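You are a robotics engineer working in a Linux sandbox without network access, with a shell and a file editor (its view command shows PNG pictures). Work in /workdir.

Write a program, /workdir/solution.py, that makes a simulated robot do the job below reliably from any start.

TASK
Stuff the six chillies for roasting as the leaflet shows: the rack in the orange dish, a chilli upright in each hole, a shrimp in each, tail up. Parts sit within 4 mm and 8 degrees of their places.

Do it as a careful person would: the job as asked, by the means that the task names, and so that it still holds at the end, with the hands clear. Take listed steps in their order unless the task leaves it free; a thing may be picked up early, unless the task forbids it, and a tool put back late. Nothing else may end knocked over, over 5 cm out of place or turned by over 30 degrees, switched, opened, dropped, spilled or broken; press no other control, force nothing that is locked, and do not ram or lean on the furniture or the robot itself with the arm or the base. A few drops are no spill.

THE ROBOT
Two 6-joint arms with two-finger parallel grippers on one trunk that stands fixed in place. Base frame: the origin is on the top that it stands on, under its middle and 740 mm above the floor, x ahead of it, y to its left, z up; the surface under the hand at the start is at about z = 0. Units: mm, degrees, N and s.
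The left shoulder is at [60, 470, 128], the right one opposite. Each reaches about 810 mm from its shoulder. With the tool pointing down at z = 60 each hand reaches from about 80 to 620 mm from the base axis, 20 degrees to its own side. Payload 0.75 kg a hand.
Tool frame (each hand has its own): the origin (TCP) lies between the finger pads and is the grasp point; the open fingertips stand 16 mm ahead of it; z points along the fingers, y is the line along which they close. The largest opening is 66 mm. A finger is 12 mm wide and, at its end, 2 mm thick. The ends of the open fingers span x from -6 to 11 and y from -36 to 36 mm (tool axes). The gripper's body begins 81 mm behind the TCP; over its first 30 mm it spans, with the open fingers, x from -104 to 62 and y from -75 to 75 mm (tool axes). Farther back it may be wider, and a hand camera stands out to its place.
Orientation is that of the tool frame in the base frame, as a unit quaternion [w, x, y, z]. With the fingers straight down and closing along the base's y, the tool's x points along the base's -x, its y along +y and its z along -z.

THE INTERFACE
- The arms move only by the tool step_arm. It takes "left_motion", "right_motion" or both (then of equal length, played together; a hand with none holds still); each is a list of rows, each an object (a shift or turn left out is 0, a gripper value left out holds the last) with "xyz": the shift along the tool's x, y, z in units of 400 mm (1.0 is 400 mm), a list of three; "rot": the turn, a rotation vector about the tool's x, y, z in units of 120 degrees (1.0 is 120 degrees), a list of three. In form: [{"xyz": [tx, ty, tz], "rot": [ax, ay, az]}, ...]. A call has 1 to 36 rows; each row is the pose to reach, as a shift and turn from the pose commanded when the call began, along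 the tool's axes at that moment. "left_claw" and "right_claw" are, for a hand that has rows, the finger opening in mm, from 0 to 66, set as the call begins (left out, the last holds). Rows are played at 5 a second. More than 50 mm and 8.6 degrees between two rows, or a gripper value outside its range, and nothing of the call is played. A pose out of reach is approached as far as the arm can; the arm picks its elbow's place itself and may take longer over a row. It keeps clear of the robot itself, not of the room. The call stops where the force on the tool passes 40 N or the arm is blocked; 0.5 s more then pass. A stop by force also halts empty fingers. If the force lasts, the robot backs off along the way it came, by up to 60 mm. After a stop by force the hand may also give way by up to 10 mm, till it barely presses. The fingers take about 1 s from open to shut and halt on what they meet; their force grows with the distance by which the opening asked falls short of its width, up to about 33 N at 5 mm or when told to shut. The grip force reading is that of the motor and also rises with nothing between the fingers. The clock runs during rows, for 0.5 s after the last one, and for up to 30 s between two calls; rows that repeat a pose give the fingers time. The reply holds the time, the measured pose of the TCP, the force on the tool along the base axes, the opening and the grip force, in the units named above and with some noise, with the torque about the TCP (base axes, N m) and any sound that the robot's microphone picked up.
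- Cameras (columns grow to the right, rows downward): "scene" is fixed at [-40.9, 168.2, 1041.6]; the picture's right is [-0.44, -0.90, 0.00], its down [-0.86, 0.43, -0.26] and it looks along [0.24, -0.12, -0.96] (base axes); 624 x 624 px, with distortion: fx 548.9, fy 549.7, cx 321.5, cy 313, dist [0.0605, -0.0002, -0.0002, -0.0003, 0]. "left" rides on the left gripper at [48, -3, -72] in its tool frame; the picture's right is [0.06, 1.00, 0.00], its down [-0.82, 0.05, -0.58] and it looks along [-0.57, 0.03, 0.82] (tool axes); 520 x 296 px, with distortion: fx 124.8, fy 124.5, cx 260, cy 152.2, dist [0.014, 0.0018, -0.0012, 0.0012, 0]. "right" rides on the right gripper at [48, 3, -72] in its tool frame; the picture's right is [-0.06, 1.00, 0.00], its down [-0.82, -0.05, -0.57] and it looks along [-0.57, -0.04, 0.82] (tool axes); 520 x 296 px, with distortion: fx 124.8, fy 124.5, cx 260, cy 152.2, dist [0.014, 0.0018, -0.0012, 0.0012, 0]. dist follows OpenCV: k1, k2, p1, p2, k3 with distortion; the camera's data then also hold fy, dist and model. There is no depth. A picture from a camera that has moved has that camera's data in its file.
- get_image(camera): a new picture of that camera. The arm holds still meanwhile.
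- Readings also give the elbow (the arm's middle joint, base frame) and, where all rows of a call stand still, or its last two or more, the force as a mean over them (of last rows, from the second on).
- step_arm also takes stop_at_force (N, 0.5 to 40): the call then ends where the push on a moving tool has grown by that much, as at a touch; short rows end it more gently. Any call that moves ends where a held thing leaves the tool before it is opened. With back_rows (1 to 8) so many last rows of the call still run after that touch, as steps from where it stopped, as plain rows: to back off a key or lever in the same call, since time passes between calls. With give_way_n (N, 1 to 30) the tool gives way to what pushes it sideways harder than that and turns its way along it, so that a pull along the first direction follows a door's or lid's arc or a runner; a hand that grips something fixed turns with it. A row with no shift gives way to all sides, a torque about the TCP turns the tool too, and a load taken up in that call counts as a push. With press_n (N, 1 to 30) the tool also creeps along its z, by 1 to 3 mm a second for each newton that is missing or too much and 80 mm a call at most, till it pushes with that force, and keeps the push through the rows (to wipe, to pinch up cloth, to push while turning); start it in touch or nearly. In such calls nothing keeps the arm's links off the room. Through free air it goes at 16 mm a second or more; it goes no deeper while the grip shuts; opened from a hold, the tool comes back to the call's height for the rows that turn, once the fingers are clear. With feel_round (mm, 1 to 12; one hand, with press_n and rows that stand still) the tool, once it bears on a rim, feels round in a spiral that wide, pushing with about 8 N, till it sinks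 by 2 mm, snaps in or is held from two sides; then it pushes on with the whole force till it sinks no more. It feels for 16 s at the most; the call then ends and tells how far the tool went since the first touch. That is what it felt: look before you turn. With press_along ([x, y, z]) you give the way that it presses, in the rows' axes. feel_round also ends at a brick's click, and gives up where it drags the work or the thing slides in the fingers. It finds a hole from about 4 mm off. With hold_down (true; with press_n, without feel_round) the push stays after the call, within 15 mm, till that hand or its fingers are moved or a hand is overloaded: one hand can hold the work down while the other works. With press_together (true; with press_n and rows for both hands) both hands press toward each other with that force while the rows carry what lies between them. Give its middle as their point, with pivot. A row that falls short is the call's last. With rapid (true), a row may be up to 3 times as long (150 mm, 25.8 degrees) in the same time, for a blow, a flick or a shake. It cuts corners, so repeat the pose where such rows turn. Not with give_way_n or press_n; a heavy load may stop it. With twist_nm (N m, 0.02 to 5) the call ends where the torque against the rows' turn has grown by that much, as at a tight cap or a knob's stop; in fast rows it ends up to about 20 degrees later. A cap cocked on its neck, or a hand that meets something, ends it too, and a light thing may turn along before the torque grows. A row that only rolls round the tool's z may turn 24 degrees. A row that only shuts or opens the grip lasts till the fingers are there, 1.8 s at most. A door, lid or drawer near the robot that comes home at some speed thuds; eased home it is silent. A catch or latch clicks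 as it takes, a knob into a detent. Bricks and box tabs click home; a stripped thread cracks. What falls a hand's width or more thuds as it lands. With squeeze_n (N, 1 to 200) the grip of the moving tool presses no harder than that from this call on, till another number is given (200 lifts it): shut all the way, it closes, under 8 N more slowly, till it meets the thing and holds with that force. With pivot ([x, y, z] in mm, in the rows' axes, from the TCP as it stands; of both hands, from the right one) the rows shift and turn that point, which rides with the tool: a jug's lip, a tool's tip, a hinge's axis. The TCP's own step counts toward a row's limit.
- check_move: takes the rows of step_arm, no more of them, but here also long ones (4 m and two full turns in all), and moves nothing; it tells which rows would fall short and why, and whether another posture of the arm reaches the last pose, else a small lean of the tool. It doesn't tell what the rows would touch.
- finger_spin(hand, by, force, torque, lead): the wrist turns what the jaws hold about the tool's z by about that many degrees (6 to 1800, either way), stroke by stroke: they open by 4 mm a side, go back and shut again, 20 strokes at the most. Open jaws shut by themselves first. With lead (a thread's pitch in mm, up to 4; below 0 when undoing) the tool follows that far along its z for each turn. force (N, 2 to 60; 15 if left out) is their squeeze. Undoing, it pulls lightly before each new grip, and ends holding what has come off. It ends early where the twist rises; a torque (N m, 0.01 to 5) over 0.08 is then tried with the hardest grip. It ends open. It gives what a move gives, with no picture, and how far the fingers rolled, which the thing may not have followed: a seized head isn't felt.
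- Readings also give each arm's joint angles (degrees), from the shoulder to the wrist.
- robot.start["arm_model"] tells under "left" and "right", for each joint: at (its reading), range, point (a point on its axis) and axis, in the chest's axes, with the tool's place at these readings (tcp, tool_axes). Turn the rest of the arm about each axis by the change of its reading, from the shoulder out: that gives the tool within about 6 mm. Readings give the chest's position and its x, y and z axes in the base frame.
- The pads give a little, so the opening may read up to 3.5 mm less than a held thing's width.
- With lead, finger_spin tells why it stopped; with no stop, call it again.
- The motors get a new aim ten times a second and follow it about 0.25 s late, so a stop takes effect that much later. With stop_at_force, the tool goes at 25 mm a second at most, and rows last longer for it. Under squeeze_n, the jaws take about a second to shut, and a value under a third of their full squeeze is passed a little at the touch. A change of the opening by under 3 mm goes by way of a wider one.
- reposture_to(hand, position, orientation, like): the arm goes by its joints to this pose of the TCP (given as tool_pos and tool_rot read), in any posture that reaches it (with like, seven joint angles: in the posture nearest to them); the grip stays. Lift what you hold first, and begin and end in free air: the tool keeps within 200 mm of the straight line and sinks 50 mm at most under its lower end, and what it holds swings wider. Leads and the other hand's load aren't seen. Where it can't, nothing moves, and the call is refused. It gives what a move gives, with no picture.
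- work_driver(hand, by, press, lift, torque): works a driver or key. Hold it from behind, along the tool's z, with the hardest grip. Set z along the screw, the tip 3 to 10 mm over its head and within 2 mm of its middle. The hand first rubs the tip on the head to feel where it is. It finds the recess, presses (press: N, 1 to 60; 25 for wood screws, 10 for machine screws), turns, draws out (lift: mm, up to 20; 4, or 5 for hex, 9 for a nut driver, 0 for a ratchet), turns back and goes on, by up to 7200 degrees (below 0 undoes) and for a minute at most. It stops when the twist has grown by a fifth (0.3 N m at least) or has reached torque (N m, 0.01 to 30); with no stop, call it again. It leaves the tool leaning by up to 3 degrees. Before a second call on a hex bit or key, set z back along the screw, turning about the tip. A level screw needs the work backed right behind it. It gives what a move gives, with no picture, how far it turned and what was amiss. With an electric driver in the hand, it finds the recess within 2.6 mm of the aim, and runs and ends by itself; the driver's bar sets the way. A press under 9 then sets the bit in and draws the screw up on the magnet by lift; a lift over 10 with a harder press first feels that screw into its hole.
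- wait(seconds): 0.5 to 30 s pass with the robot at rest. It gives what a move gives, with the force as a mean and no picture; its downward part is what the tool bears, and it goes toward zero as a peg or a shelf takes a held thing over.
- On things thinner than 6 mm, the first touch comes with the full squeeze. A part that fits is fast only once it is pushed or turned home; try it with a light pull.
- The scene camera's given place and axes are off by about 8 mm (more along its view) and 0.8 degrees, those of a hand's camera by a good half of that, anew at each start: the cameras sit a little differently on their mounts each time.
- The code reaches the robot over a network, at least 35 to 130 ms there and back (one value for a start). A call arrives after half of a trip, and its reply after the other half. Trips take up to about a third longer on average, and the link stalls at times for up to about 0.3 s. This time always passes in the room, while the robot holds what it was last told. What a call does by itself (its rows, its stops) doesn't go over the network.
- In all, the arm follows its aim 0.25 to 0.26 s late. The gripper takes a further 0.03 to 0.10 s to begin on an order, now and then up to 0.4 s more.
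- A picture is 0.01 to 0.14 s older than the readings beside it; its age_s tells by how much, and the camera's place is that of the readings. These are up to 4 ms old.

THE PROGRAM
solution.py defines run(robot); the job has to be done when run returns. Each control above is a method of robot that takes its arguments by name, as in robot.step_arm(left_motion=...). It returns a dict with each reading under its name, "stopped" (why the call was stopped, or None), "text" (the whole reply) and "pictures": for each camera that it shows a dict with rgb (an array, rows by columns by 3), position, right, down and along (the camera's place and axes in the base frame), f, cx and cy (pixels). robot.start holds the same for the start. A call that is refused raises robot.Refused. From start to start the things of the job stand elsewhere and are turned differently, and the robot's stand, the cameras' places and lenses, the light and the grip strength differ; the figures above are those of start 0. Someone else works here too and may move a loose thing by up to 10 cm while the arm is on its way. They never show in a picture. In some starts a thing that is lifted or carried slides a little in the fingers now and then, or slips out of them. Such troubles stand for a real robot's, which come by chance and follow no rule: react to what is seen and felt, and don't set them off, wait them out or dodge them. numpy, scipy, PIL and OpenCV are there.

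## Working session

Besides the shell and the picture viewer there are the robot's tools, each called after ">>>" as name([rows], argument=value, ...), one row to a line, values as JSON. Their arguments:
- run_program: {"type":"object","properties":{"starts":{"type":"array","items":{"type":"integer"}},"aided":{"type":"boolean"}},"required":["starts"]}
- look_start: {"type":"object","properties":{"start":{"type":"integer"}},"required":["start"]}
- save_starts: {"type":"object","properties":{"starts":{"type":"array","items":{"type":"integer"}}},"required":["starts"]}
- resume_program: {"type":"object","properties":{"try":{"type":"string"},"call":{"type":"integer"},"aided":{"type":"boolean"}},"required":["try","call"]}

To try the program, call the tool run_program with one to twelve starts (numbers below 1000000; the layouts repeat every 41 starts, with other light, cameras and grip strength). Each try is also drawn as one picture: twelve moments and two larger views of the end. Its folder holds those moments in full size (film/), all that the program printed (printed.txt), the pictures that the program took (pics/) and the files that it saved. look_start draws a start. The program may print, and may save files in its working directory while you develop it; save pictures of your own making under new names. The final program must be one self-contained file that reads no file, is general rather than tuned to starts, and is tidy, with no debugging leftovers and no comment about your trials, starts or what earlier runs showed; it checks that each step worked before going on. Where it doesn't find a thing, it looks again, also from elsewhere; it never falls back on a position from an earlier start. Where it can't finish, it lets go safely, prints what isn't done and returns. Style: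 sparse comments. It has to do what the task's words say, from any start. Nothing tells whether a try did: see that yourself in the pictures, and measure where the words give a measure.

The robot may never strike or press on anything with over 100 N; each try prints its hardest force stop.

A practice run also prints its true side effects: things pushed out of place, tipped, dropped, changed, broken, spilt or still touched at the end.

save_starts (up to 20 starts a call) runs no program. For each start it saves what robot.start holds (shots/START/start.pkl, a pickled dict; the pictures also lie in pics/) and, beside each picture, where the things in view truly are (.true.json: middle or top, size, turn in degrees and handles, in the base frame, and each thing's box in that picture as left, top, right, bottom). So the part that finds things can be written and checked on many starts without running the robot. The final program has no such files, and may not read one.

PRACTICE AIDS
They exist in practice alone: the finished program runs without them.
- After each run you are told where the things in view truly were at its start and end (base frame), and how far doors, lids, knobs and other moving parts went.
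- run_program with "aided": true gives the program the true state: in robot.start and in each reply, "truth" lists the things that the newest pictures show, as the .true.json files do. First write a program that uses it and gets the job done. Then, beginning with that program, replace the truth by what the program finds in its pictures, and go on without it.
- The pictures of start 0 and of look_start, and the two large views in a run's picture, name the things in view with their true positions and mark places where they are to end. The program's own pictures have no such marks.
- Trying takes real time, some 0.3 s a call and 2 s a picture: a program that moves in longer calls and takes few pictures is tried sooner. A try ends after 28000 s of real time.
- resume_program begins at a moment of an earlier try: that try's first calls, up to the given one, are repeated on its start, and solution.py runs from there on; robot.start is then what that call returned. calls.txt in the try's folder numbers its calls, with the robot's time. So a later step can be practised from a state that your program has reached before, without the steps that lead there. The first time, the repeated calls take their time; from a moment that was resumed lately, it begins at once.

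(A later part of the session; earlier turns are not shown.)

```bash
cd /workdir; wc -l src/*.py; cat dev/build.sh; cat src/job.py
```

```text
   184 src/arm.py
   310 src/bench.py
   128 src/food.py
   699 src/job.py
   154 src/kin.py
   140 src/plan.py
    79 src/room.py
   155 src/shapes.py
   237 src/vision.py
   247 src/world.py
  2333 total
#!/bin/bash
cd /workdir; (cd src; cat kin.py arm.py room.py vision.py shapes.py world.py food.py plan.py bench.py job.py) > solution.py; [ $# -gt 0 ] && cat "$@" >> solution.py; python3 -m py_compile solution.py


# --------------------------------------------------------------------- job

HOVER, WAIST = 48.0, 28.0
# A shrimp's tail topples it unless its chilli leans inward a little; the rack stops that lean at CAP.
LEAN, CAP = 5.0, 6.3
TIPPED = np.array([-3.9, 0.0])
Plan = namedtuple("Plan", "score arm part grip how")
Stop = namedtuple("Stop", "score hole spin drop")


def about(point, turn):
    return pose(None, point) @ pose(rot(turn)) @ pose(None, -np.asarray(point, float))


def likelier(narrow, wide):
    return wide if wide.quality > narrow.quality + 0.08 else narrow


def best(plans, what):
    plan = max(plans, key=lambda plan: plan.score, default=None)
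    if plan is None or plan.score == -np.inf:
        raise Setback("no way to " + what)
    return plan


class Job(Bench):
    def __init__(self, robot):
        super().__init__(robot)
        self.kept, self.unchecked = set(), set()
        self.drift = pose()

    def holder(self):
        return next((arm for arm in self.arms if arm.held is not None), None)

    def is_open(self, food, hole):
        return self.standing(food, hole) is None and (food is CHILLI or self.standing(CHILLI, hole) is not None)

    def room_for(self, *parts):
        return self.room(None, [*parts, *self.arms, *(arm.held for arm in self.arms)])

    def close_on(self, arm, part, grip, hold, refresh):
        """Come down on a part, looking on the way, and grip it. `grip` is the tool's pose in its frame."""
        self.make_way(arm)
        self.open_wide(arm)
        entry = backed(grip, 14) if hold.aside else grip
        self.travel(arm, arm.solve(raised(part.T @ entry, HOVER), 1.0))
        refresh(self.look(arm))
        arm.grip(hold.opening, rows=2)
        self.reach(arm, raised(part.T @ entry, 0 if hold.aside else 20), within=2.0, point=pad(hold.depth))
        miss = self.reach(arm, part.T @ grip, 7, 1.2, pad(hold.depth))
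        if np.linalg.norm(miss) > 4.5:
            raise Setback(f"the fingers didn't get round the {part.kind.name}")
        if not hold.width[0] < arm.grip(0, hold.squeeze, rows=7) < hold.width[1]:
            arm.grip(hold.opening)
            raise Setback(f"the fingers missed the {part.kind.name}")
        off_centre = (inv(arm.T) @ part.T @ grip @ [*pad(hold.depth), 1])[1]
        part.put(shifted(part.T, -off_centre * arm.T[:3, 1]), lambda: arm.T)
        arm.held, arm.load, part.hole, part.hold = part, part.kind.mass, None, hold

    def see_rack(self, view):
        if "rack" not in view.shown:
            self.doubted.add("rack")
            raise Setback("the rack isn't where it was")

    def measure_held(self, *views):
        """See how the part sits in the fingers; False while in doubt. One picture alone isn't believed on a long slide."""
        part = views[0].arm.held
        sights, pivot = [(view.from_hand(), Room().hides) for view in views], pose(None, pad(part.hold.depth))
        narrow, wide = (fit(part.kind, part.local, pivot, spread, sights, filled=False) for spread in ([2, 3, 2, 1.2, 0.6, 1.2], [2, 14, 2, 6, 0.6, 6]))
        found = likelier(narrow, wide)
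        if found.quality < 0.85 - 0.11 * len(views) or len(views) == 1 and found is wide and gap(narrow.T, wide.T)[0] > 3:
            return False
        part.local = found.T
        return True

    def study_held(self, arm, poses):
        """Look at the held part from these poses of the tool, till it is plain how it sits."""
        views = []
        for T in poses:
            if T is not None:
                q = arm.solve(T, 1.0)
                if q is None:
                    continue
                self.travel(arm, q)
            views.append(self.look(arm))
            if self.measure_held(*views):
                return True
        return False

    def let_go(self, arm, carrier):
        part = arm.held
        part.put(part.T, self.carrier(carrier))
        arm.held, arm.load = None, 0.0
        arm.grip(part.hold.release)
        return part

    def withdraw(self, arm, back=35.0):
        for mm, up in ((back, 30), (back, 10), (0, 45), (back / 2, 10), (0, 20)):
            T = backed(arm.T, mm)
            first, second = arm.line(T), arm.line(raised(T, up), start=T)
            if first and second:
                return self.check(arm, arm.follow(first + second))

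    # The rack

    def rack_ends(self, rack, dish):
        return min((dish @ pose(rot([0, 0, turn])) for turn in (0, 180)), key=lambda T: gap(rack, T)[1])

    def plan_rack(self):
        rack, dish = self.world.spot("rack"), raised(self.world.spot("dish"), FLOOR)
        goal, room = self.rack_ends(rack, dish), self.room_for("rack", "dish")
        stops = [rack, raised(rack, HOVER), raised(blend(rack, goal, 0.5), HOVER), raised(goal, HOVER), goal]
        return best((Plan(ease(arm, room, [T @ grip for T in stops], 48, 100) - abs(lean) / 2, arm, None, grip, None)
                     for arm in self.arms for lean, grip in top_grips(RACK.top)), "carry the rack")

    def lift_rack(self):
        self.confirm(self.nearer_arm(self.world.spot("rack")[:3, 3]), *{"rack", "dish"} & (self.world.known | {"rack"}))
        plan = self.plan_rack()
        arm, rack = plan.arm, Part(RACK, self.carrier("rack"), self.world.spot("rack"))
        self.close_on(arm, rack, plan.grip, RACK.top, self.see_rack)
        self.parts.append(rack)
        self.world.known.discard("rack")
        self.seated = self.fallen = False
        self.reach(arm, raised(arm.T, HOVER), free=False)
        return arm

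    def over(self, arm, T, height):
        """The tool's pose with the held rack this high over T."""
        return raised(self.rack_ends(arm.held.T, T), height) @ inv(arm.held.local)

    def bring_rack(self, arm):
        """Hold the rack over the dish. It hides the dish from its own hand, so the other hand looks."""
        other = self.other(arm)
        self.measure_held(self.look(arm))
        for _ in range(4):
            if "dish" not in self.world.known - self.doubted:
                before = self.world.spot("dish")
                self.hold_aside(arm, before[:3, 3])
                self.locate("dish")
                unmoved = gap(before, self.world.spot("dish"))[0] < 5
            else:
                unmoved = False
            dish = self.world.spot("dish")
            self.make_way(arm)
            self.travel(arm, arm.solve(self.over(arm, dish, FLOOR + HOVER), 1.0))
            room, away = self.free_space(other), bearing(dish[:3, 3] - other.chain.shoulder)
            around = (gaze(other, room, self.balls(other), dish[:3, 3], distance, away + turn + 180, away + turn, slant, 15)
                      for distance, turn, slant in product((230, 290), (-45, -20, 0, 20, 45), (40, 55)))
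            if unmoved or self.peer(other, "dish", around, 3):
                return self.make_way(arm)
            self.doubted.add("dish")
        raise Setback("the dish doesn't stay in its place")

    def hold_aside(self, arm, spot):
        self.make_way(arm)
        room, balls, plans = self.free_space(arm), self.balls(arm), []
        for way, far in product(range(0, 360, 30), (130, 180)):
            q = arm.solve(pose(arm.T[:3, :3], spot * [1, 1, 0] + far * heading(way) + (DECK + HOVER + 15) * UP))
            if q is not None and clearance(arm, room, q, balls) > 15:
                seen = np.linalg.norm(arm.tool(q)[:3, 3] - self.other(arm).chain.shoulder)
                plans.append(Plan(far / 10 + seen / 30 - strain(q), arm, None, None, q))
        self.travel(arm, best(plans, "hold the rack aside").how)

    def lower_rack(self, arm):
        """Set the rack into the dish. An end that catches on the rim tilts it, and the aim is shifted away from that end."""
        rack, aim = arm.held, np.zeros(3)

        def tool(height):
            return self.over(arm, shifted(self.world.spot("dish"), aim), FLOOR + height)

        for _ in range(4):
            if not self.study_held(arm, [None, tool(HOVER + 20), tool(HOVER + 40)]):
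                raise Setback("the rack isn't seen in the fingers")
            self.reach(arm, tool(32), 15, 1.0, free=False)
            self.reach(arm, tool(9), 5, free=False)
            self.study_held(arm, [None, None])
            slope = rack.T[:3, 2] * [1, 1, 0]
            if np.linalg.norm(slope) < 0.05 and rack.T[2, 3] < FLOOR + 16:
                break
            aim += 20 * slope
            self.reach(arm, raised(arm.T, 30), free=False)
        else:
            raise Setback("the rack doesn't go into the dish")
        self.reach(arm, tool(2.5), 3, 0.9, free=False)
        self.parts.remove(self.let_go(arm, "dish"))
        outward = np.sign(rack.T[0, 1])
        self.world.put_into("rack", "dish", flat_pose(*rack.T[:2, 3], bearing(outward * rack.T[:3, 0]), FLOOR))
        self.world.loosen("rack", 2.5, 1.5)
        self.world.known.discard("dish")
        self.seated = True
        self.withdraw(arm, 30)

    def rack_misfit(self):
        """How far the rack is from the dish's middle, judged by the handles from both ends."""
        self.confirm(self.nearer_arm(self.world.spot("rack")[:3, 3]), "rack")
        views = []
        for turn in (0, 35, -35):
            for end in (1, -1):
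                target = apply(self.world.spot("rack"), [end * 70, 0, DECK])
                arm, toward = self.nearer_arm(apply(self.world.spot("rack"), [end * 400, 0, 0])), bearing(-end * self.world.spot("rack")[:3, 0]) + turn
                view = self.glance(arm, target, 170, toward + 180, toward, 25, 18)
                if view is not None and "rack" in view.shown:
                    views.append(view)
            if not views:
                self.doubted.add("rack")
                raise Setback("the rack isn't seen")
            dish = raised(self.world.spot("rack"), -FLOOR)
            found = self.measure(Handle, dish, dish, [0.01, 0.01, 2, 3, 3, 0.01], views, ["dish", *self.arms])
            if found.quality > 0.45 and found.count > 20:
                self.world.put_into("dish", "rack", found.T)
                self.world.known.discard("dish")
                self.drift = inv(found.T) @ dish
                return np.linalg.norm(apply(self.drift, HOLES) - HOLES, axis=1).max()
        self.drift = pose()
        return np.inf

    def nudge_rack(self):
        """Slide the rack to the dish's middle by the tab at the end that is farther off."""
        home = inv(self.drift)
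        end = max((pose(None, [x, 0, 0]) for x in (92, -92)), key=lambda end: gap(end, home @ end)[0])
        tab = Part(TAB, self.carrier("rack"), self.world.spot("rack") @ end)
        arm, _ = self.regrip(tab, [(0, None, [])])
        self.parts.append(tab)
        self.unchecked.update(part.hole for part in self.parts if part.kind is SHRIMP and part.hole is not None)
        goal = self.world.spot("rack") @ home
        self.reach(arm, goal @ end @ inv(tab.local), 1.5, 0.6, pad(TAB.top.depth), free=False)
        self.world.put_into("rack", "rack", goal)
        self.drop_tab(arm)

    def drop_tab(self, arm):
        self.parts.remove(self.let_go(arm, "rack"))
        self.world.loosen("rack", 1.5, 1.0)
        self.withdraw(arm)

    def seat_rack(self, allowed):
        """See that the rack sits within so many mm of the dish's middle."""
        for turn in range(7):
            misfit = self.rack_misfit() if self.seated else np.inf
            if misfit < allowed + 0.15 * turn:
                return
            if misfit < 7:
                self.nudge_rack()
            elif all(part.hole is None for part in self.parts):
                arm = self.holder() or self.lift_rack()
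                self.bring_rack(arm)
                self.lower_rack(arm)
            else:
                break
        raise Setback("the rack isn't seen to sit in the middle of the dish")

    # Planning for chillies and shrimps

    def seat(self, hole):
        return self.world.spot("rack") @ CHILLI.seat(hole)

    def berth(self, food, hole, spin=0.0):
        """Where a part is to be let down to."""
        if food is CHILLI:
            return self.seat(hole) @ about([0, 0, WAIST], [0, -LEAN, 0]) @ pose(rot([0, 0, spin]))
        return self.standing(CHILLI, hole).T @ pose(rot([0, 0, spin]), [0, 0, food.level])

    def nest(self, hole, spin=0.0):
        """A shrimp's pose in a chilli that leans as it should."""
        return self.berth(CHILLI, hole, spin) @ pose(None, [0, 0, SHRIMP.level])

    def tipping(self, hole, point):
        """The pose of a lifted shrimp that passes through this point of the mouth's plane."""
        head = np.array([-0.5, 0, SHRIMP.level + 5])
        return self.seat(hole) @ pose(rot(np.degrees(np.cross(UP, unit([*point, LENGTH] - head)))), head)

    def perch(self, hole):
        """Where on its chilli's floor a shrimp makes up for some of the lean, and of the rack's drift."""
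        T, seat = self.berth(SHRIMP, hole), SHRIMP.seat(hole)
        shift = SHRIMP.centre(inv(self.world.spot("rack") @ seat) @ T) - SHRIMP.middle + (inv(seat) @ self.drift @ seat)[:3, 3] / 2
        return T @ pose(None, [*np.clip([-2, 0] - shift[:2], [0, -1.5], [1.7, 1.5]), 0])

    def stops(self, arm, room, food, hole, grip, hold, drops):
        """The turns about the upright with which a part can be let into a hole; a shrimp's right turn is much preferred."""
        for spin in range(0, 360, 10) if hold is not food.top else [0]:
            T, cost = self.berth(food, hole, spin), 0
            if food is SHRIMP and spin:
                cost = 25 if room.gaps(placed(T @ pose(rot([0, 10, 0])), food.balls[-4:])).min() > 3 else np.inf
            above = ease(arm, room, [raised(T, HOVER) @ grip], hold.release) - cost
            for drop in drops if above > -np.inf else []:
                P = raised(T, drop) @ grip
                yield Stop(above + ease(arm, room, [P, backed(P, 35)], hold.release) - drop + drops[0], hole, spin, drop)

    def best_stop(self, arm, room, food, hole, grip, hold, drops):
        """Where to stand a part first: a shrimp may be moved on from another chilli of the row."""
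        stop = max([Stop(-np.inf, hole, 0, 0), *self.stops(arm, room, food, hole, grip, hold, drops)])
        if food is SHRIMP and hold is not food.top and stop.score < -45:
            for other in range(6):
                if other != hole and other // 3 == hole // 3 and self.is_open(food, other):
                    stop = max([stop, *(s._replace(score=min(s.score, -30) - 15) for s in self.stops(arm, room, food, other, grip, hold, drops))])
        return stop
< truncated lines 312-411 >
...:
        """Let the held part down into its place, unless it has slid. False if it can't be seen how it sits."""
        part, before = arm.held, arm.held.local

        def tool(height):
            return raised(self.berth(part.kind, hole, spin), height) @ inv(part.local)

        if not self.study_held(arm, [tool(HOVER + rise) for rise in (6, 36, 66)]) and part.hold is not part.kind.top:
            return False
        if gap(arm.T, tool(HOVER + 6))[0] > 12:
            self.travel(arm, arm.solve(tool(HOVER + 6), 1.0))
            self.look(arm)
        if "rack" not in self.doubted and gap(before, part.local)[0] < 5:
            for height, step, within in ((HOVER, 12, 1.5), (drop + 14, 8, 1.2), (drop, 5, 1.2)):
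                self.reach(arm, tool(height), step, within, part.local[:3, 3])
            self.release(arm, hole, spin)
        return True

    def place(self, part, hole, spin=0.0):
        """Note a part as standing in a hole, till a look tells better."""
        part.put(self.berth(part.kind, hole, spin * (part.kind is SHRIMP)), self.carrier("rack"))
        part.hole = hole
        self.unchecked.add(hole)

    def release(self, arm, hole, spin=0.0):
        self.place(self.let_go(arm, "rack"), hole, spin)
        self.world.loosen("rack", 0.6, 0.3)
        self.withdraw(arm)

    def lose(self, arm):
        """What slips out over an empty hole may have gone into it."""
        part, T = arm.held, arm.held.T
        super().lose(arm)
        for hole in range(6) if isinstance(part.kind, Food) else []:
            if self.is_open(part.kind, hole):
                local = inv(self.berth(part.kind, hole)) @ T
                if np.linalg.norm(local[:2, 3]) < 18:
                    self.place(part, hole, bearing(local[:3, 0]))
                    self.parts.append(part)

    def regrip(self, part, ways):
        plan = self.plan_regrip(part, ways)
        self.unchecked.update({part.hole} - {None})
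        self.close_on(plan.arm, part, plan.grip, part.kind.top, self.see_rack)
        return plan.arm, plan.how

    def straighten(self, hole):
        part, T = self.standing(CHILLI, hole), self.berth(CHILLI, hole)
        arm, _ = self.regrip(part, [(0, None, [raised(T, 4)])])
        grip, tip = inv(part.local), part.local[:3, 3]
        self.reach(arm, raised(part.T, 4) @ grip)
        self.reach(arm, raised(T, 4) @ grip, 3, 0.8, tip)
        self.reach(arm, raised(T, 0.3) @ grip, 2, 0.8, tip, free=False)
        self.release(arm, hole)

    def sight_mouth(self, arm, hole):
        """Where a chilli's mouth lies against its hole, as seen from the hand that holds its shrimp."""
        part, view = self.standing(CHILLI, hole), self.look(arm)
        T, hides = self.seat(hole) @ about([0, 0, WAIST], [0, -2.5, 0]), self.room(arm, [part]).hides
        for search in (True, False):
            found = fit(CHILLI, T, T @ pose(None, [0, 0, WAIST]), [3, 3, 0.01, 0.4, 0.4, 0.1], [(view, hides)], search)
            T = found.T
        part.put(T)
        self.rest_chilli(part)
        return apply(inv(self.seat(hole)) @ part.T, [0, 0, LENGTH])[:2]

    def tip_chilli(self, arm, hole):
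        """Push a chilli's mouth inward with its shrimp's back, in small steps: a push past CAP would slide the rack."""
        local, aim, way = arm.held.local, None, None
        for pushes in range(7):
            self.reach(arm, raised(self.nest(hole), 4) @ pose(None, [1, 0, 0]) @ inv(local), 3, 1.0, local[:3, 3])
            miss = TIPPED - self.sight_mouth(arm, hole)
            if pushes == 6 or miss[0] > -0.5 and abs(miss[1]) < 1.8:
                return
            aim = TIPPED + [1.2, 0] if aim is None else aim + way * np.clip(0.8 * way @ miss, -1, 1.5)
            way = unit(miss - [1, 0])
            self.reach(arm, self.tipping(hole, aim + 5.5 * way) @ inv(local), 2, 0.5, apply(local, [0, 0, 33]), free=False)

    def nestle(self, hole):
        """Turn a shrimp's tail outward, tip its chilli inward, and stand the shrimp on its head."""
        part = self.standing(SHRIMP, hole)
        arm, (poses, spin) = self.regrip(part, list(self.turns(part)))
        grip, head = inv(part.local), part.local[:3, 3]
        self.reach(arm, poses[0] @ grip, 6, 1.5, head)
        path = [arm.solve(T @ grip, 1.0) for T in poses[1:]]
        if any(q is None for q in path):
            raise Setback(f"the {arm.side} arm doesn't reach")
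        self.check(arm, arm.follow(path))
        if not spin:
            self.tip_chilli(arm, hole)
        T = self.nest(hole, spin) if spin else self.perch(hole)
        self.reach(arm, raised(T, 3) @ grip, 3, 0.6, head)
        self.reach(arm, raised(T, 0.6) @ grip, 2, free=False)
        self.release(arm, hole, spin)

    def lift_out(self, part, hole):
        T = self.berth(SHRIMP, hole)
        arm, _ = self.regrip(part, [(0, None, [raised(T, HOVER), T])])
        self.reach(arm, raised(arm.T, HOVER))

    # Checking

    def measure_standing(self, part, views):
        level, spread = (WAIST, [3, 3, 0.01, 1, 1, 1.2]) if part.kind is CHILLI else (20, [3.5, 4, 6, 1.5, 1.5, 2])
        chilli, pivot = self.standing(CHILLI, part.hole), pose(None, [0, 0, level])
        room = self.room(views[0].arm, [part, chilli])

        def hides(eye, pts):
            return room.hides(eye, pts) | (part is not chilli and walled_in(*(apply(inv(chilli.T), p) for p in (eye, pts))))

        guesses, fits = [(part.T, 1), (part.T, 2.5)], []
        if part.kind is SHRIMP:
            upright = raised(self.berth(SHRIMP, part.hole, self.spin(part)), 1.5)
            guesses += [(upright @ pose(rot(11 * heading(way))), 1.3) for way in range(0, 360, 45)]
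            guesses += [(upright @ pose(rot([0, 0, spin]) @ rot([0, 7, 0])), 2) for spin in range(30, 360, 30)]
        for T, wide in guesses:
            for search, scale in ((True, wide), (False, 1.5), (False, 1.5)):
                found = fit(part.kind, T, T @ pivot, scale * np.array(spread), [(view, hides) for view in views], search)
                T = found.T
            fits.append(found)
            if max(found.quality for found in fits) > (0.78 if len(fits) < 10 else 0.7):
                break
        return max(fits, key=lambda found: found.quality)

    def update_standing(self, part, views):
        """Take a standing part's pose from these pictures if they bear it out; gives by what margin they do."""
        found = self.measure_standing(part, views)
        if found.quality > part.kind.standing_bar:
            part.put(found.T)
            if part.kind is CHILLI:
                self.rest_chilli(part)
        return found.quality - part.kind.standing_bar

    def rest_chilli(self, part):
        """A seated chilli rocks about its waist; its mouth tells how far."""
        seat = self.seat(part.hole)
        mouth = apply(inv(seat) @ part.T, [0, 0, LENGTH])
        if mouth[2] < LENGTH + 2:
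            part.put(seat @ about([0, 0, WAIST], np.degrees(np.cross(UP, mouth) / (LENGTH - WAIST))))

    def spin(self, part):
        return bearing((inv(self.berth(SHRIMP, part.hole)) @ part.T)[:3, 0])

    def inspect(self, hole):
        """Measure what stands in a hole, from two sides or more."""
        busy = [arm for arm in self.arms if arm not in self.parked]
        arm, views = busy[0] if busy else self.nearer_arm(self.world.spot("rack")[:3, 3]), []
        self.confirm(arm, "rack")
        target = apply(self.world.spot("rack"), HOLES[hole] + [0, 0, 30])
        away, parts = bearing(target - arm.chain.shoulder), [self.standing(food, hole) for food in (CHILLI, SHRIMP)]
        parts, margins = [part for part in parts if part is not None], []
        for turn, slant in ((-50, 40), (50, 40), (0, 10), (-90, 25), (90, 25)):
            view = self.glance(arm, target, 140, away + turn + 180, away + turn, slant, 13)
            if view is not None and "rack" in view.shown:
                views.append(view)
                if len(views) > 2 or len(views) == 2 and angle(*(view.C[:3, 3] - target for view in views)) > 25:
                    margins = [self.update_standing(part, views) for part in parts]
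                    if min(margins, default=1) > (0.11 if len(views) == 2 else 0):
                        break
        if parts and not margins:
            self.doubted.add("rack")
            raise Setback("the rack isn't seen")
        self.unchecked.discard(hole)
        if parts and margins[-1] <= 0:
            self.parts.remove(parts[-1])
            raise Setback(f"the {parts[-1].kind.name} doesn't stand in its place")

    def recall(self, food):
        """A part that lies nowhere may stand in the rack after all."""
        for hole in range(6):
            if self.count(food) < 6 and self.is_open(food, hole):
                self.parts.append(Part(food, pose, pose()))
                self.place(self.parts[-1], hole)
                with suppress(Setback):
                    self.inspect(hole)

    def posture(self, part, drift=pose()):
        """A standing part's turn (sideways, outward, round the upright) and the shift of its middle, against its place."""
        local = inv(part.kind.seat(part.hole)) @ drift @ part.local
        return rotvec(local[:3, :3]), part.kind.centre(local) - part.kind.middle

    def is_crooked(self, part, slack=0.0):
        (sideways, outward, spin), shift = self.posture(part)
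        if part.kind is CHILLI:
            return shift[2] > 1.5
        off = max(np.linalg.norm(shift), np.linalg.norm(self.posture(part, self.drift)[1]) - 0.4)
        return np.linalg.norm([sideways, max(outward, -CAP), spin]) > 7.3 + slack or off > 3.2 + slack

    # The order of the work

    def fill(self, food, hole):
        """Get a part to stand in a hole, a shrimp with its tail outward."""
        for _ in range(16):
            part = self.standing(food, hole)
            stray = next((part for part in self.parts if part.kind is SHRIMP and part.hole is not None and part not in self.kept), None)
            if self.holder() is not None:
                self.deliver(self.holder(), hole)
            elif self.unchecked:
                self.inspect(min(self.unchecked))
            elif food is SHRIMP and self.standing(CHILLI, hole) is None:
                return
            elif part is None:
                self.lift_out(stray, hole) if food is SHRIMP and stray else self.fetch(food, hole)
            elif food is CHILLI and self.is_crooked(part) and self.standing(SHRIMP, hole) is None:
                self.straighten(hole)
            elif food is SHRIMP and abs(self.spin(part)) > 12:
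                self.nestle(hole)
            else:
                return self.kept.add(part)
        raise Setback(f"the {food.name} doesn't get into its place")

    def set_right(self, hole, slack):
        """Stand a crooked shrimp anew, after a fresh look."""
        for turn in range(5):
            self.fill(SHRIMP, hole)
            part = self.standing(SHRIMP, hole)
            if part is None or turn == 4 or not self.is_crooked(part, slack):
                return
            self.nestle(hole) if turn else self.unchecked.add(hole)

    def audit(self):
        self.unchecked.update(range(6))
        while self.unchecked:
            self.inspect(min(self.unchecked))

    def faults(self, slack):
        for food, hole in product((CHILLI, SHRIMP), range(6)):
            part = self.standing(food, hole)
            if part is None or self.is_crooked(part, slack):
                yield f"the {food.name} of hole {hole + 1} is " + ("missing" if part is None else "crooked")

    def recover(self):
        for arm in self.arms:
            with suppress(Setback, self.robot.Refused):
                if arm.held is not None and arm.held.kind is TAB:
                    self.drop_tab(arm)
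                if clearance(arm, self.room(arm, [arm.held]), arm.q, self.balls(arm)) < 12 or arm.held is None and arm.T[2, 3] < 100:
                    self.withdraw(arm, 0 if arm.held else 35)

    def set_down(self, arm):
        """Be rid of a held part: on its board if that can be done, else just over what lies under it."""
        part = arm.held
        if isinstance(part.kind, Food):
            with suppress(Setback):
                return self.lay_down(arm, next((hole for hole in range(6) if self.standing(CHILLI, hole)), 0) if part.kind is SHRIMP else 0)
        if arm.held is part:
            room, balls = self.room(arm, [part]), self.balls(arm)
            drop = next(mm for mm in range(0, 900, 2) if room.gaps(placed(raised(arm.T, -mm), balls)).min() < 2)
            with suppress(Setback):
                self.reach(arm, raised(arm.T, -drop), 5, free=False)
            if arm.held is part:
                self.lose(arm)
            self.withdraw(arm)

    def persist(self, step, *details, tries=5):
        for _ in range(tries):
            try:
                step(*details)
                return True
            except (Setback, self.robot.Refused) as why:
                print(f"Setback: {why}.")
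                self.recover()
        if self.holder() is not None:
            with suppress(Setback, self.robot.Refused):
                self.set_down(self.holder())
        return False

    def order(self, food):
        """The far row first; in each row, first the hole farthest from where the parts lie."""
        holes, board = apply(self.world.spot("rack"), HOLES), self.world.spot(food.board)[:3, 3]
        return sorted(range(6), key=lambda hole: (hole // 3, -np.linalg.norm(holes[hole] - board)))

    def work(self):
        """Do the job; returns what isn't done."""
        if not self.persist(self.survey, tries=2):
            return ["the things weren't all found, so nothing was begun"]
        for food in (CHILLI, SHRIMP):
            self.persist(self.search, food)
        if not self.persist(self.seat_rack, 2.5):
            return ["the rack isn't in the dish, and no chilli or shrimp is in place"]
        for food in (CHILLI, SHRIMP):
            for hole in self.order(food):
                self.persist(self.fill, food, hole)
            self.persist(self.seat_rack, 2.5 if food is CHILLI else 1.4, tries=2)
        for turn in range(6):
            slack = 0.12 * turn
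            for hole in self.order(SHRIMP):
                self.persist(self.fill, CHILLI, hole, tries=2)
                self.persist(self.set_right, hole, slack, tries=3)
            centred = self.persist(self.seat_rack, 2.4 + 2 * slack, tries=2)
            checked = self.persist(self.audit, tries=3)
            left = list(self.faults(slack + 0.12)) + ["the rack isn't seen to be centred"] * (not centred) + ["the holes aren't all checked"] * (not checked)
            if not left:
                break
        return left


def run(robot):
    job = Job(robot)
    left = job.work()
    for arm in job.arms:
        job.persist(job.park, arm, tries=2)
    print("Not done: " + "; ".join(left) + "." if left else "All six chillies are stuffed.")
```

```bash
cd /workdir; cat src/arm.py; cat dev/z2.py
```

```text
# -------------------------------------------------------------------- arms

ROW_MM, ROW_DEG = 42.0, 7.5


class Lag:
    """How far each joint rests from its command: sag and friction, learnt on the way."""

    def __init__(self):
        self.gain = np.array([[0, 0, 0.15, 0], [0, -0.13, 0.25, 0.08], [0, -0.13, 0.22, 0.07],
                              [0, -0.7, 0.15, 0], [0, -0.5, 0.18, 0], [0, 0, 0.22, 0]], float)
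        spread = np.array([[0.2, 0, 0.08, 0], [0.3, 0.05, 0.15, 0.03], [0.3, 0.05, 0.15, 0.03],
                           [0.3, 0.4, 0.08, 0], [0.3, 0.4, 0.08, 0], [0.3, 0, 0.1, 0]])
        self.cov = np.array([np.diag(s ** 2) for s in spread])

    @staticmethod
    def terms(load, way):
        return np.stack([np.ones(6), load, way, way * np.abs(load)], 1)

    def predict(self, load, way):
        return (self.terms(load, way) * self.gain).sum(1)

    def learn(self, load, way, seen, moved):
        f = self.terms(load, way)
        self.cov[:, 0, 0] += 0.04 ** 2
        stuck = (seen - self.predict(load, way)) * way > 0
        for j in np.flatnonzero(moved | stuck):
            k = self.cov[j] @ f[j] / (f[j] @ self.cov[j] @ f[j] + 0.15 ** 2)
            self.gain[j] += k * np.clip(seen[j] - f[j] @ self.gain[j], -0.8, 0.8)
            self.cov[j] -= np.outer(k, f[j] @ self.cov[j])


MOUNTS = {"left": pose(rot([-28.08, -26.41, 83.61]), [47.5, -2.85, -71.05]),
          "right": pose(rot([-26.85, -28.52, 90.22]), [47.45, 2.75, -71.75])}

# What the readings don't know: joint zeros, the foot's place and tilt, flex, the camera's seat.
ZEROS, FOOT, TILT, FLEX, SEAT = slice(0, 6), slice(6, 9), slice(9, 11), slice(11, 15), slice(15, 21)
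ERROR_SPREAD = np.array([1.5, 1, 1, 4, 1.5, 3.5, 3, 3, 1.2, 0.4, 0.4, 0.04, 0.06, 0.35, 0.35, 0.3, 0.3, 0.3, 3, 3, 6])


def twist(x):
    return pose(rot(x[:3]), x[3:6])


def turn_columns(C, ways, points):
    """The camera's motion, in its own axes, per degree of turn about these lines."""
    return np.vstack([(ways @ C[:3, :3]).T, np.radians(np.cross(ways, C[:3, 3] - points) @ C[:3, :3]).T])


def shift_columns(C):
    return np.vstack([np.zeros((3, 3)), C[:3, :3].T])


class Arm:
    """Joint angles are the motors' readings; poses are true ones, as far as `error` is known."""

    def __init__(self, robot, side):
        self.robot, self.side, self.chain = robot, side, Chain(side)
        self.error = np.zeros(21)
        self.lag = Lag()
        self.held, self.load = None, 0.0
        self.take(robot.start)
        self.forget_command()

    def take(self, reply):
        side = self.side
        self.reply = reply
        read = pose(Rotation.from_quat(np.roll(reply[side + "_tool_rot"], -1)).as_matrix(), reply[side + "_tool_pos"])
        self.q = self.chain.nearest(read, np.delete(reply[side + "_joint angles"], 2))
        self.opening, self.squeeze = reply[side + "_opening"], reply[side + "_finger_force"]
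        self.force = np.array(reply[side + "_force"])

    def forget_command(self):
        self.way = np.zeros(6)
        self.command = self.chain.forward(self.q + self.lag.predict(self.chain.weight(self.q, self.load), self.way))

    def foot(self, error):
        R, ground = rot(np.r_[error[TILT], 0]), self.chain.shoulder * [1, 1, 0]
        return pose(R, ground + error[FOOT] - R @ ground)

    def bent(self, q, error):
        return q + error[ZEROS] + np.r_[0, error[FLEX], 0] * self.chain.weight(q)

    def tool(self, q, error=None):
        error = self.error if error is None else error
        return self.foot(error) @ self.chain.forward(self.bent(q, error))

    @property
    def T(self):
        return self.tool(self.q)

    @property
    def mount(self):
        return MOUNTS[self.side] @ twist(self.error[SEAT])

    def camera(self, q, error):
        """The camera's pose, and how it moves with each entry of `error`."""
        C = self.tool(q, error) @ MOUNTS[self.side] @ twist(error[SEAT])
        F = self.foot(error)
        ways, points = self.chain.axes(self.bent(q, error))
        joints = turn_columns(C, ways @ F[:3, :3].T, apply(F, points))
        tilt = turn_columns(C, np.eye(3)[:2], self.chain.shoulder * [1, 1, 0])
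        return C, np.hstack([joints, shift_columns(C), tilt, (joints * self.chain.weight(q))[:, 1:5], np.eye(6)])

    def solve(self, T, margin=6.0):
        """Readings that give this pose, with the wrist bent the usual way; None if there are none."""
        q = self.chain.solve(inv(self.foot(self.error)) @ T)
        if q is None:
            return None
        q = 2 * q - self.bent(q, self.error)
        return q if np.all(q > LIMITS[:, 0] + margin) and np.all(q < LIMITS[:, 1] - margin) else None

    def play(self, poses, **options):
        rows = []
        for P in poses:
            D = inv(self.command) @ P
            rows.append({"xyz": (D[:3, 3] / 400).tolist(), "rot": (rotvec(D[:3, :3]) / 120).tolist()})
        self.take(self.robot.step_arm(**{self.side + "_motion": rows}, **options))
        self.command = poses[-1]
        if self.reply["stopped"]:
            self.forget_command()
        return not self.reply["stopped"]

    def follow(self, path, free=True, rest=1, **options):
        """Go through these joint angles, leading each joint by its lag. False if the arm was stopped."""
        begin, last, way = self.q, self.q, self.way
        before, poses = self.chain.nearest(self.command, self.q), []
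        for q in path:
            going = np.abs(q - last) > 0.06
            way, last = np.where(going, np.sign(q - last), way), np.where(going, q, last)
            aim = q + self.lag.predict(self.chain.weight(q, self.load), way)
            if len(path) == 1 and np.abs(q - begin).max() < 2:
                onward = np.where(way == self.way, before + 1.2 * (q - begin), aim)
                aim = np.where(going, onward, before)
            poses += self.rows_between(before, aim)
            before = aim
        poses += poses[-1:] * rest
        for i in range(0, len(poses), 36):
            if not self.play(poses[i:i + 36], **options):
                return False
        self.way = way
        if free:
            self.lag.learn(self.chain.weight(self.q, self.load), way, before - self.q, (self.q - begin) * way > 0.1)
        return True

    def rows_between(self, a, b):
        n = max(1, int(np.ceil(np.abs(b - a).max() / 9)))
        while True:
            poses = [self.chain.forward(a + (b - a) * i / n) for i in range(n + 1)]
            worst = np.max([np.divide(gap(A, B), (ROW_MM, ROW_DEG)) for A, B in zip(poses, poses[1:])])
            if worst <= 1:
                return poses[1:]
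            n = max(n + 1, int(n * worst))

    def line(self, T, step=15.0, start=None):
        """Joint angles along a straight line to T; None if a part of it is out of reach."""
        start = self.T if start is None else start
        mm, deg = gap(start, T)
        n = int(max(1, np.ceil(mm / step), np.ceil(deg / 6)))
        path = [self.solve(blend(start, T, (i + 1) / n), 1.0) for i in range(n)]
        return None if any(q is None for q in path) else path

    def settle(self, T, within=1.5, point=(0, 0, 0)):
        """Close in on a pose, judged at a point of the tool. The outer joints, which stick least, make up small misses."""
        def miss():
            now = self.T
            return np.r_[apply(T, point) - apply(now, point), rotvec(T[:3, :3] @ now[:3, :3].T)]

        for slack in (1, 1, 1.2, 1.6, 2, 2.4):
            mm, deg = np.linalg.norm(miss().reshape(2, 3), axis=1)
            if mm < slack * within and deg < slack * 1.5 or mm > 2.5 and self.force @ unit(miss()[:3]) < -12:
                break
            ways, points = self.chain.axes(self.q)
            J = np.vstack([np.radians(np.cross(ways, apply(self.T, point) - points)).T, ways.T])
            J = J * ([1, 1, 1, 1, 1, 1] if mm > 4 or deg > 1.5 else [0, 0, 1, 1, 1, 1])
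            if not self.follow([self.q + np.linalg.solve(J.T @ J + 0.05 * np.eye(6), J.T @ miss())]):
                return False
        return True

    def grip(self, opening, squeeze=200, rows=4):
        self.play([self.command] * rows, squeeze_n=squeeze, **{self.side + "_claw": opening})
        return self.opening
exec(open('/workdir/dev/snap.py').read())
import re
def find_mouth(view, seat, var=0):
    x, y = stencil_grid(8, 0.25)
    mouths, ways = np.c_[x.ravel(), y.ravel()][:, None], circle([0, 0, 0], 1, 40)[:, 0, :2]
    r,g,b=view.soft.transpose(2,0,1)
    tone=[(g-b),(1.5*g-0.5*r-b),(2*g-r-b)][var]*(1-view.fingers*0)
    def ring(radius):
        z = LENGTH - (mouths * ways).sum(2, keepdims=True) * radius / (LENGTH - WAIST)
        return sample(tone, view.pixels(apply(seat, np.dstack([mouths + radius * ways, z]))))
    inner,mid,outer=(ring(r) for r in (12.4,14.85,17.3))
    ridge=np.sqrt(np.maximum(mid-inner,0)*np.maximum(mid-outer,0))
    score=ridge.mean(1)
    k=score.argmax(); w=np.maximum(score-0.9*score[k],0)
    far=np.linalg.norm(mouths[:,0]-mouths[k,0],axis=1)>2
    return w@mouths[:,0]/w.sum(), score[k], score[far].max()/score[k]
if __name__=='__main__':
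  rows=[]
  for name in ('029_4','029_10','029_13'):
    for l in open(rundir(name)+'/trace.txt'):
        if '#mouth' not in l: continue
        call,hole=int(l.split()[0]),int(l.split()[3]); t=int(re.search(r'C t(\d+)',l).group(1))
        J,v=restore(name,call); eye=apply(inv(J.seat(hole)),v.C[:3,3])
        rows.append((t,name,call,eye[0],l.split()[4],[find_mouth(v,J.seat(hole),k) for k in range(3)]))
  pickle.dump(rows,open('/tmp/z2.pkl','wb'))
  for t in range(9):
    for side in (1,-1):
      R=[r for r in rows if r[0]==t and r[3]*side>0]
      if R: print(t,side,len(R),' | '.join(' '.join('%.1f'%r[5][k][0][0] for r in R[:14]) for k in (1,)))
  for k in range(3): print(k,np.percentile([r[5][k][1] for r in rows],[0,5,50,100]),np.percentile([r[5][k][2] for r in rows],[0,50,95,100]))
```

```bash
cd /workdir; sed -n 308,415p src/job.py; cat src/food.py
```

```text
                    if case not in ends:
                        ends[case] = self.best_stop(arm, self.room_for(), food, hole, grip, hold, hold.drops[:2]).score
                    yield Plan(score + ends[case] - hold.cost - abs(key[2] - 33) / 4 - 4 * (arm in self.parked), arm, None, grip, hold)

    def plan_fetch(self, food, hole):
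        """The best part to fetch; failing that, one to lift with a steeper hand and lay down better."""
        plans, ends, hold = [], {}, food.sides[0]
        for part in self.lying(food):
            around = self.room_for(part)
            urge = 200 * (self.ground(*part.centre[:2])[0] == "rack")
            plans += [plan._replace(score=plan.score + urge, part=part) for plan in self.fetches(food, part.T, around, hole, ends)]
            for arm, (key, grip) in product(self.arms, side_grips(hold, part.T, (0, 10, 20, 30)).items()):
                score = ease(arm, around, [part.T @ grip, raised(part.T, HOVER) @ grip], hold.opening)
                plans.append(Plan(score + urge - 80 - key[2] / 3 - np.linalg.norm(part.centre - arm.chain.shoulder) / 50, arm, part, grip, hold))
        return best(plans, f"pick up a {food.name}")

    def plan_rest(self, arm, hole):
        """A free spot on the board from which the held part can be fetched."""
        part, board = arm.held, self.world.spot(arm.held.kind.board)
        food, room, grip = part.kind, self.room_for(), inv(part.local)
        options, ends = [], {}
        for x, y, yaw, rest in product(range(-80, 81, 40), range(-80, 81, 40), range(0, 360, 30), range(len(food.rests))):
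            T = food.lying(*apply(board, [x, y, 0])[:2], yaw, rest, BOARD)
            if (T @ grip)[2, 2] < -0.5 and room.gaps(placed(raised(T, 12), food.balls)).min() > 8:
                options.append((ease(arm, room, [raised(T, 2) @ grip, raised(T, HOVER) @ grip], part.hold.opening), len(options), T))
        plans = []
        for score, _, T in sorted(options, reverse=True)[:150]:
            if score > -np.inf:
                onward = max((plan.score for plan in self.fetches(food, T, room, hole, ends)), default=-np.inf)
                plans.append(Plan(score + max(onward, -200) - gap(T, part.T)[1] / 30, arm, part, grip, T))
        return best(plans, f"lay the {food.name} down").how

    def plan_regrip(self, part, ways):
        """How to grip a standing part from above for one of these ways, each with its cost and the poses that it takes."""
        room, hold, plans = self.room_for(part), part.kind.top, []
        for arm, (lean, grip) in product(self.arms, top_grips(hold)):
            start = ease(arm, room, [part.T @ grip, raised(part.T, HOVER) @ grip], hold.opening) - abs(lean) / 3 - 4 * (arm in self.parked)
            for cost, way, poses in ways if start > -np.inf else []:
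                plans.append(Plan(start + ease(arm, room, [T @ grip for T in poses], hold.release) - cost, arm, part, grip, way))
        return best(plans, f"grip the {part.kind.name} from above")

    def turns(self, part):
        """The ways to turn a standing shrimp's tail outward, or at a cost halfway, while its head stays in the chilli."""
        hole, spin = part.hole, self.spin(part)
        others = self.room_for(part, self.standing(CHILLI, hole))
        for start, lift in product((spin, spin - 360 * np.sign(spin)), (5, 16, 28)):
            for end in (0, spin / 2) if start == spin and abs(spin) > 40 else (0,):
                poses = [raised(self.nest(hole, s), lift) for s in np.linspace(start, end, int(abs(start - end) / 8) + 2)]
                free = min(others.gaps(placed(T, SHRIMP.balls[3:])).min() for T in poses)
                last = [] if end else [self.tipping(hole, [-9, 0])]
                if free > 1:
                    yield lift / 3 + abs(start) / 30 + 2 * max(7 - free, 0) + 60 * bool(end), (poses, end), [part.T, *poses, *last, self.nest(hole, end)]

    # Handling chillies and shrimps

    def fetch(self, food, hole):
        self.search(food)
        if not self.lying(food):
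            self.recall(food)
            raise Setback(f"no {food.name} is left to fetch")
        _, arm, part, grip, hold = self.plan_fetch(food, hole)
        known = self.count(food)

        def refresh(view):
            self.review(view, food, part)
            if part not in self.parts or self.count(food) < known:
                raise Setback(f"a {food.name} isn't where it was")

        self.close_on(arm, part, grip, hold, refresh)
        self.reach(arm, raised(arm.T, HOVER), 16)
        self.measure_held(self.look(arm))

    def lay_down(self, arm, hole):
        part, T = arm.held, self.plan_rest(arm, hole)
        self.travel(arm, arm.solve(raised(T, HOVER) @ inv(part.local), 1.0))
        self.measure_held(self.look(arm))
        self.reach(arm, raised(T, 20) @ inv(part.local), within=2.0)
        self.reach(arm, raised(T, 2) @ inv(part.local), 6, 1.5)
        self.let_go(arm, part.kind.board).put(T)
        self.withdraw(arm, 20)

    def deliver(self, arm, hole):
        """Stand the held part in the rack, or lay it down where this grip won't do."""
        part = arm.held
        self.confirm(arm, "rack")
        stop = self.best_stop(arm, self.room_for(), part.kind, hole, inv(part.local), part.hold, part.hold.drops)
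        if stop.score == -np.inf or not self.stand(arm, *stop[1:]):
            self.lay_down(arm, hole)

    def stand(self, arm, hole, spin, drop):
        """Let the held part down into its place, unless it has slid. False if it can't be seen how it sits."""
        part, before = arm.held, arm.held.local

        def tool(height):
            return raised(self.berth(part.kind, hole, spin), height) @ inv(part.local)

        if not self.study_held(arm, [tool(HOVER + rise) for rise in (6, 36, 66)]) and part.hold is not part.kind.top:
            return False
        if gap(arm.T, tool(HOVER + 6))[0] > 12:
            self.travel(arm, arm.solve(tool(HOVER + 6), 1.0))
            self.look(arm)
        if "rack" not in self.doubted and gap(before, part.local)[0] < 5:
            for height, step, within in ((HOVER, 12, 1.5), (drop + 14, 8, 1.2), (drop, 5, 1.2)):
                self.reach(arm, tool(height), step, within, part.local[:3, 3])
            self.release(arm, hole, spin)
        return True

    def place(self, part, hole, spin=0.0):


# ------------------------------------------------------------------- parts

FLOOR = 4.0


@dataclass(eq=False)
class Hold:
    """A way to grip: where on the part, and how far in from the fingertips."""
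    frame: np.ndarray
    depth: float
    opening: float
    width: tuple
    release: float
    squeeze: float
    drops: tuple
    leans: tuple
    aside: float = 0.0
    cost: float = 0.0


class Rack:
    name, colour, tone, mass = "rack", None, "glow", 0.35
    top = Hold(pose(None, [0, 0, DECK]), 12, 48, (22, 36), 42, 200, (0,), range(-30, 31, 5))
    balls = np.array([[x, y, z, 4] for x in np.linspace(-90, 90, 7) for y in (-55, 0, 55) for z in (4, 38)], float)

    @staticmethod
    def outline(eye):
        return EDGES["rack"], np.zeros(len(EDGES["rack"]), bool)


class Tab:
    """An end of the rack, by which it can be slid with the chillies in it."""
    name, mass, balls = "rack", 0.0, np.array([[0.0, 0, 60, 1]])
    top = Hold(pose(None, [0, 0, 58]), 5, 54, (34, 46), 52, 15, (0,), range(-30, 31, 10))


class Handle:
    """The nearer of the dish's two handles: all that shows well of it once the rack is in."""
    colour, tone = "orange", "redness"

    @staticmethod
    def outline(eye):
        return HANDLE * [np.sign(eye[0]), np.sign(eye[0]), 1], np.ones(len(HANDLE), bool)


class Food:
    mass = 0.02

    def __init__(self):
        self.balls, self.outline, self.board = self.shape.balls, self.shape.outline, self.name + " board"

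    def seat(self, hole):
        """Its place in the rack's frame, with its x pointing outward."""
        x, y, _ = HOLES[hole]
        return flat_pose(x, y, 90 * np.sign(y), self.level)

    def lying(self, x, y, yaw, rest, ground):
        turn, height = self.rests[rest]
        R = rot([0, 0, yaw]) @ rot(turn)
        return pose(R, [x, y, ground + height] - R @ self.middle)

    def centre(self, T):
        return apply(T, self.middle)

    def guesses(self, view, ground, cell=2.0):
        """Where such things seem to lie, as (score, x, y, yaw, rest), best first."""
        found, (x, y) = [], stencil_grid(56, cell)
        low, high = view.C[:2, 3] - 300, view.C[:2, 3] + 300
        for rest in range(len(self.rests)):
            T = self.lying(0, 0, 0, rest, 0)
            centres = apply(T, self.shape.centres)
            out = np.hypot(x[..., None] - centres[:, 0], y[..., None] - centres[:, 1]) - self.shape.radii
            stencils = self.stencils(out.min(axis=2) < 0, np.abs(out.min(axis=2) - 6) < 4, out.argmin(axis=2))
            edges = self.outline(apply(inv(T), 400 * UP))[0] @ T[:3, :3].T + [T[:3, 3], [0, 0, 0]]
            hits = view.scan(stencils, edges, ground + self.rests[rest][1], cell, range(0, 360, 10), low, high, 30)
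            found += [(*hit, rest) for hit in hits if hit[0] > 0.3]
        return sorted(found, reverse=True)[:12]


class Chilli(Food):
    """Its frame has the tip for its origin and z toward the mouth."""
    name, shape, colour, tone, bar, standing_bar = "chilli", Pod(), "yellow", "glow", 0.62, 0.55
    middle, rests, level, turns = (0, 0, 44), [([0, 81, 0], 14.3)], 0.0, (0, 180)
    sides = (Hold(pose(None, [0, 0, 60]), 7, 52, (27, 38), 43, 15, (3,), range(20, 46, 5)),
             Hold(pose(None, [0, 0, 68]), 3, 18, (1, 10), 14, 15, (3,), (45, 50, 55), aside=13, cost=40))
    top = Hold(pose(None, [0, 0, 62]), 5, 46, (27, 38), 43, 12, (1.5,), range(-30, 31, 10))

    @staticmethod
    def stencils(inside, outside, ring):
        return {"yellow": balanced(inside, outside)}


class Shrimp(Food):
    """Its frame has the head's end for its origin, z along the straight part and x toward the tail."""
    name, shape, colour, tone, bar, standing_bar = "shrimp", Curl(), None, "flush", 0.7, 0.63
    middle, rests, level, turns = (18, 0, 32), [([-92, 0, 0], 8.3), ([92, 0, 0], 8.3)], 33.5, (0,)
    sides = (Hold(pose(rot([0, 6, 0]), [0, 0, 37]), 3, 36, (10, 21), 28, 12, (9, 12, 15, 18, 21), range(25, 46, 5)),)
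    top = Hold(pose(None, [5, 0, 50]), 6, 32, (9, 21), 30, 15, (2,), range(-30, 31, 10))

    @staticmethod
    def stencils(inside, outside, ring):
        body, tail = inside & (ring <= 25), inside & (ring > 25)
        return {"flesh": balanced(body, outside, 0.65), "red": balanced(tail, body, 0.35)}


RACK, TAB, CHILLI, SHRIMP = Rack(), Tab(), Chilli(), Shrimp()


class Part:
    """Its pose is kept against what carries it: a board, the rack, a hand or the top itself."""

    def __init__(self, kind, carrier, T):
        self.kind, self.hole, self.hold = kind, None, None
        self.put(T, carrier)

    def put(self, T, carrier=None):
        self.carrier = carrier or self.carrier
        self.local = inv(self.carrier()) @ T

    @property
    def T(self):
        return self.carrier() @ self.local

    @property
    def centre(self):
        return self.kind.centre(self.T)
```

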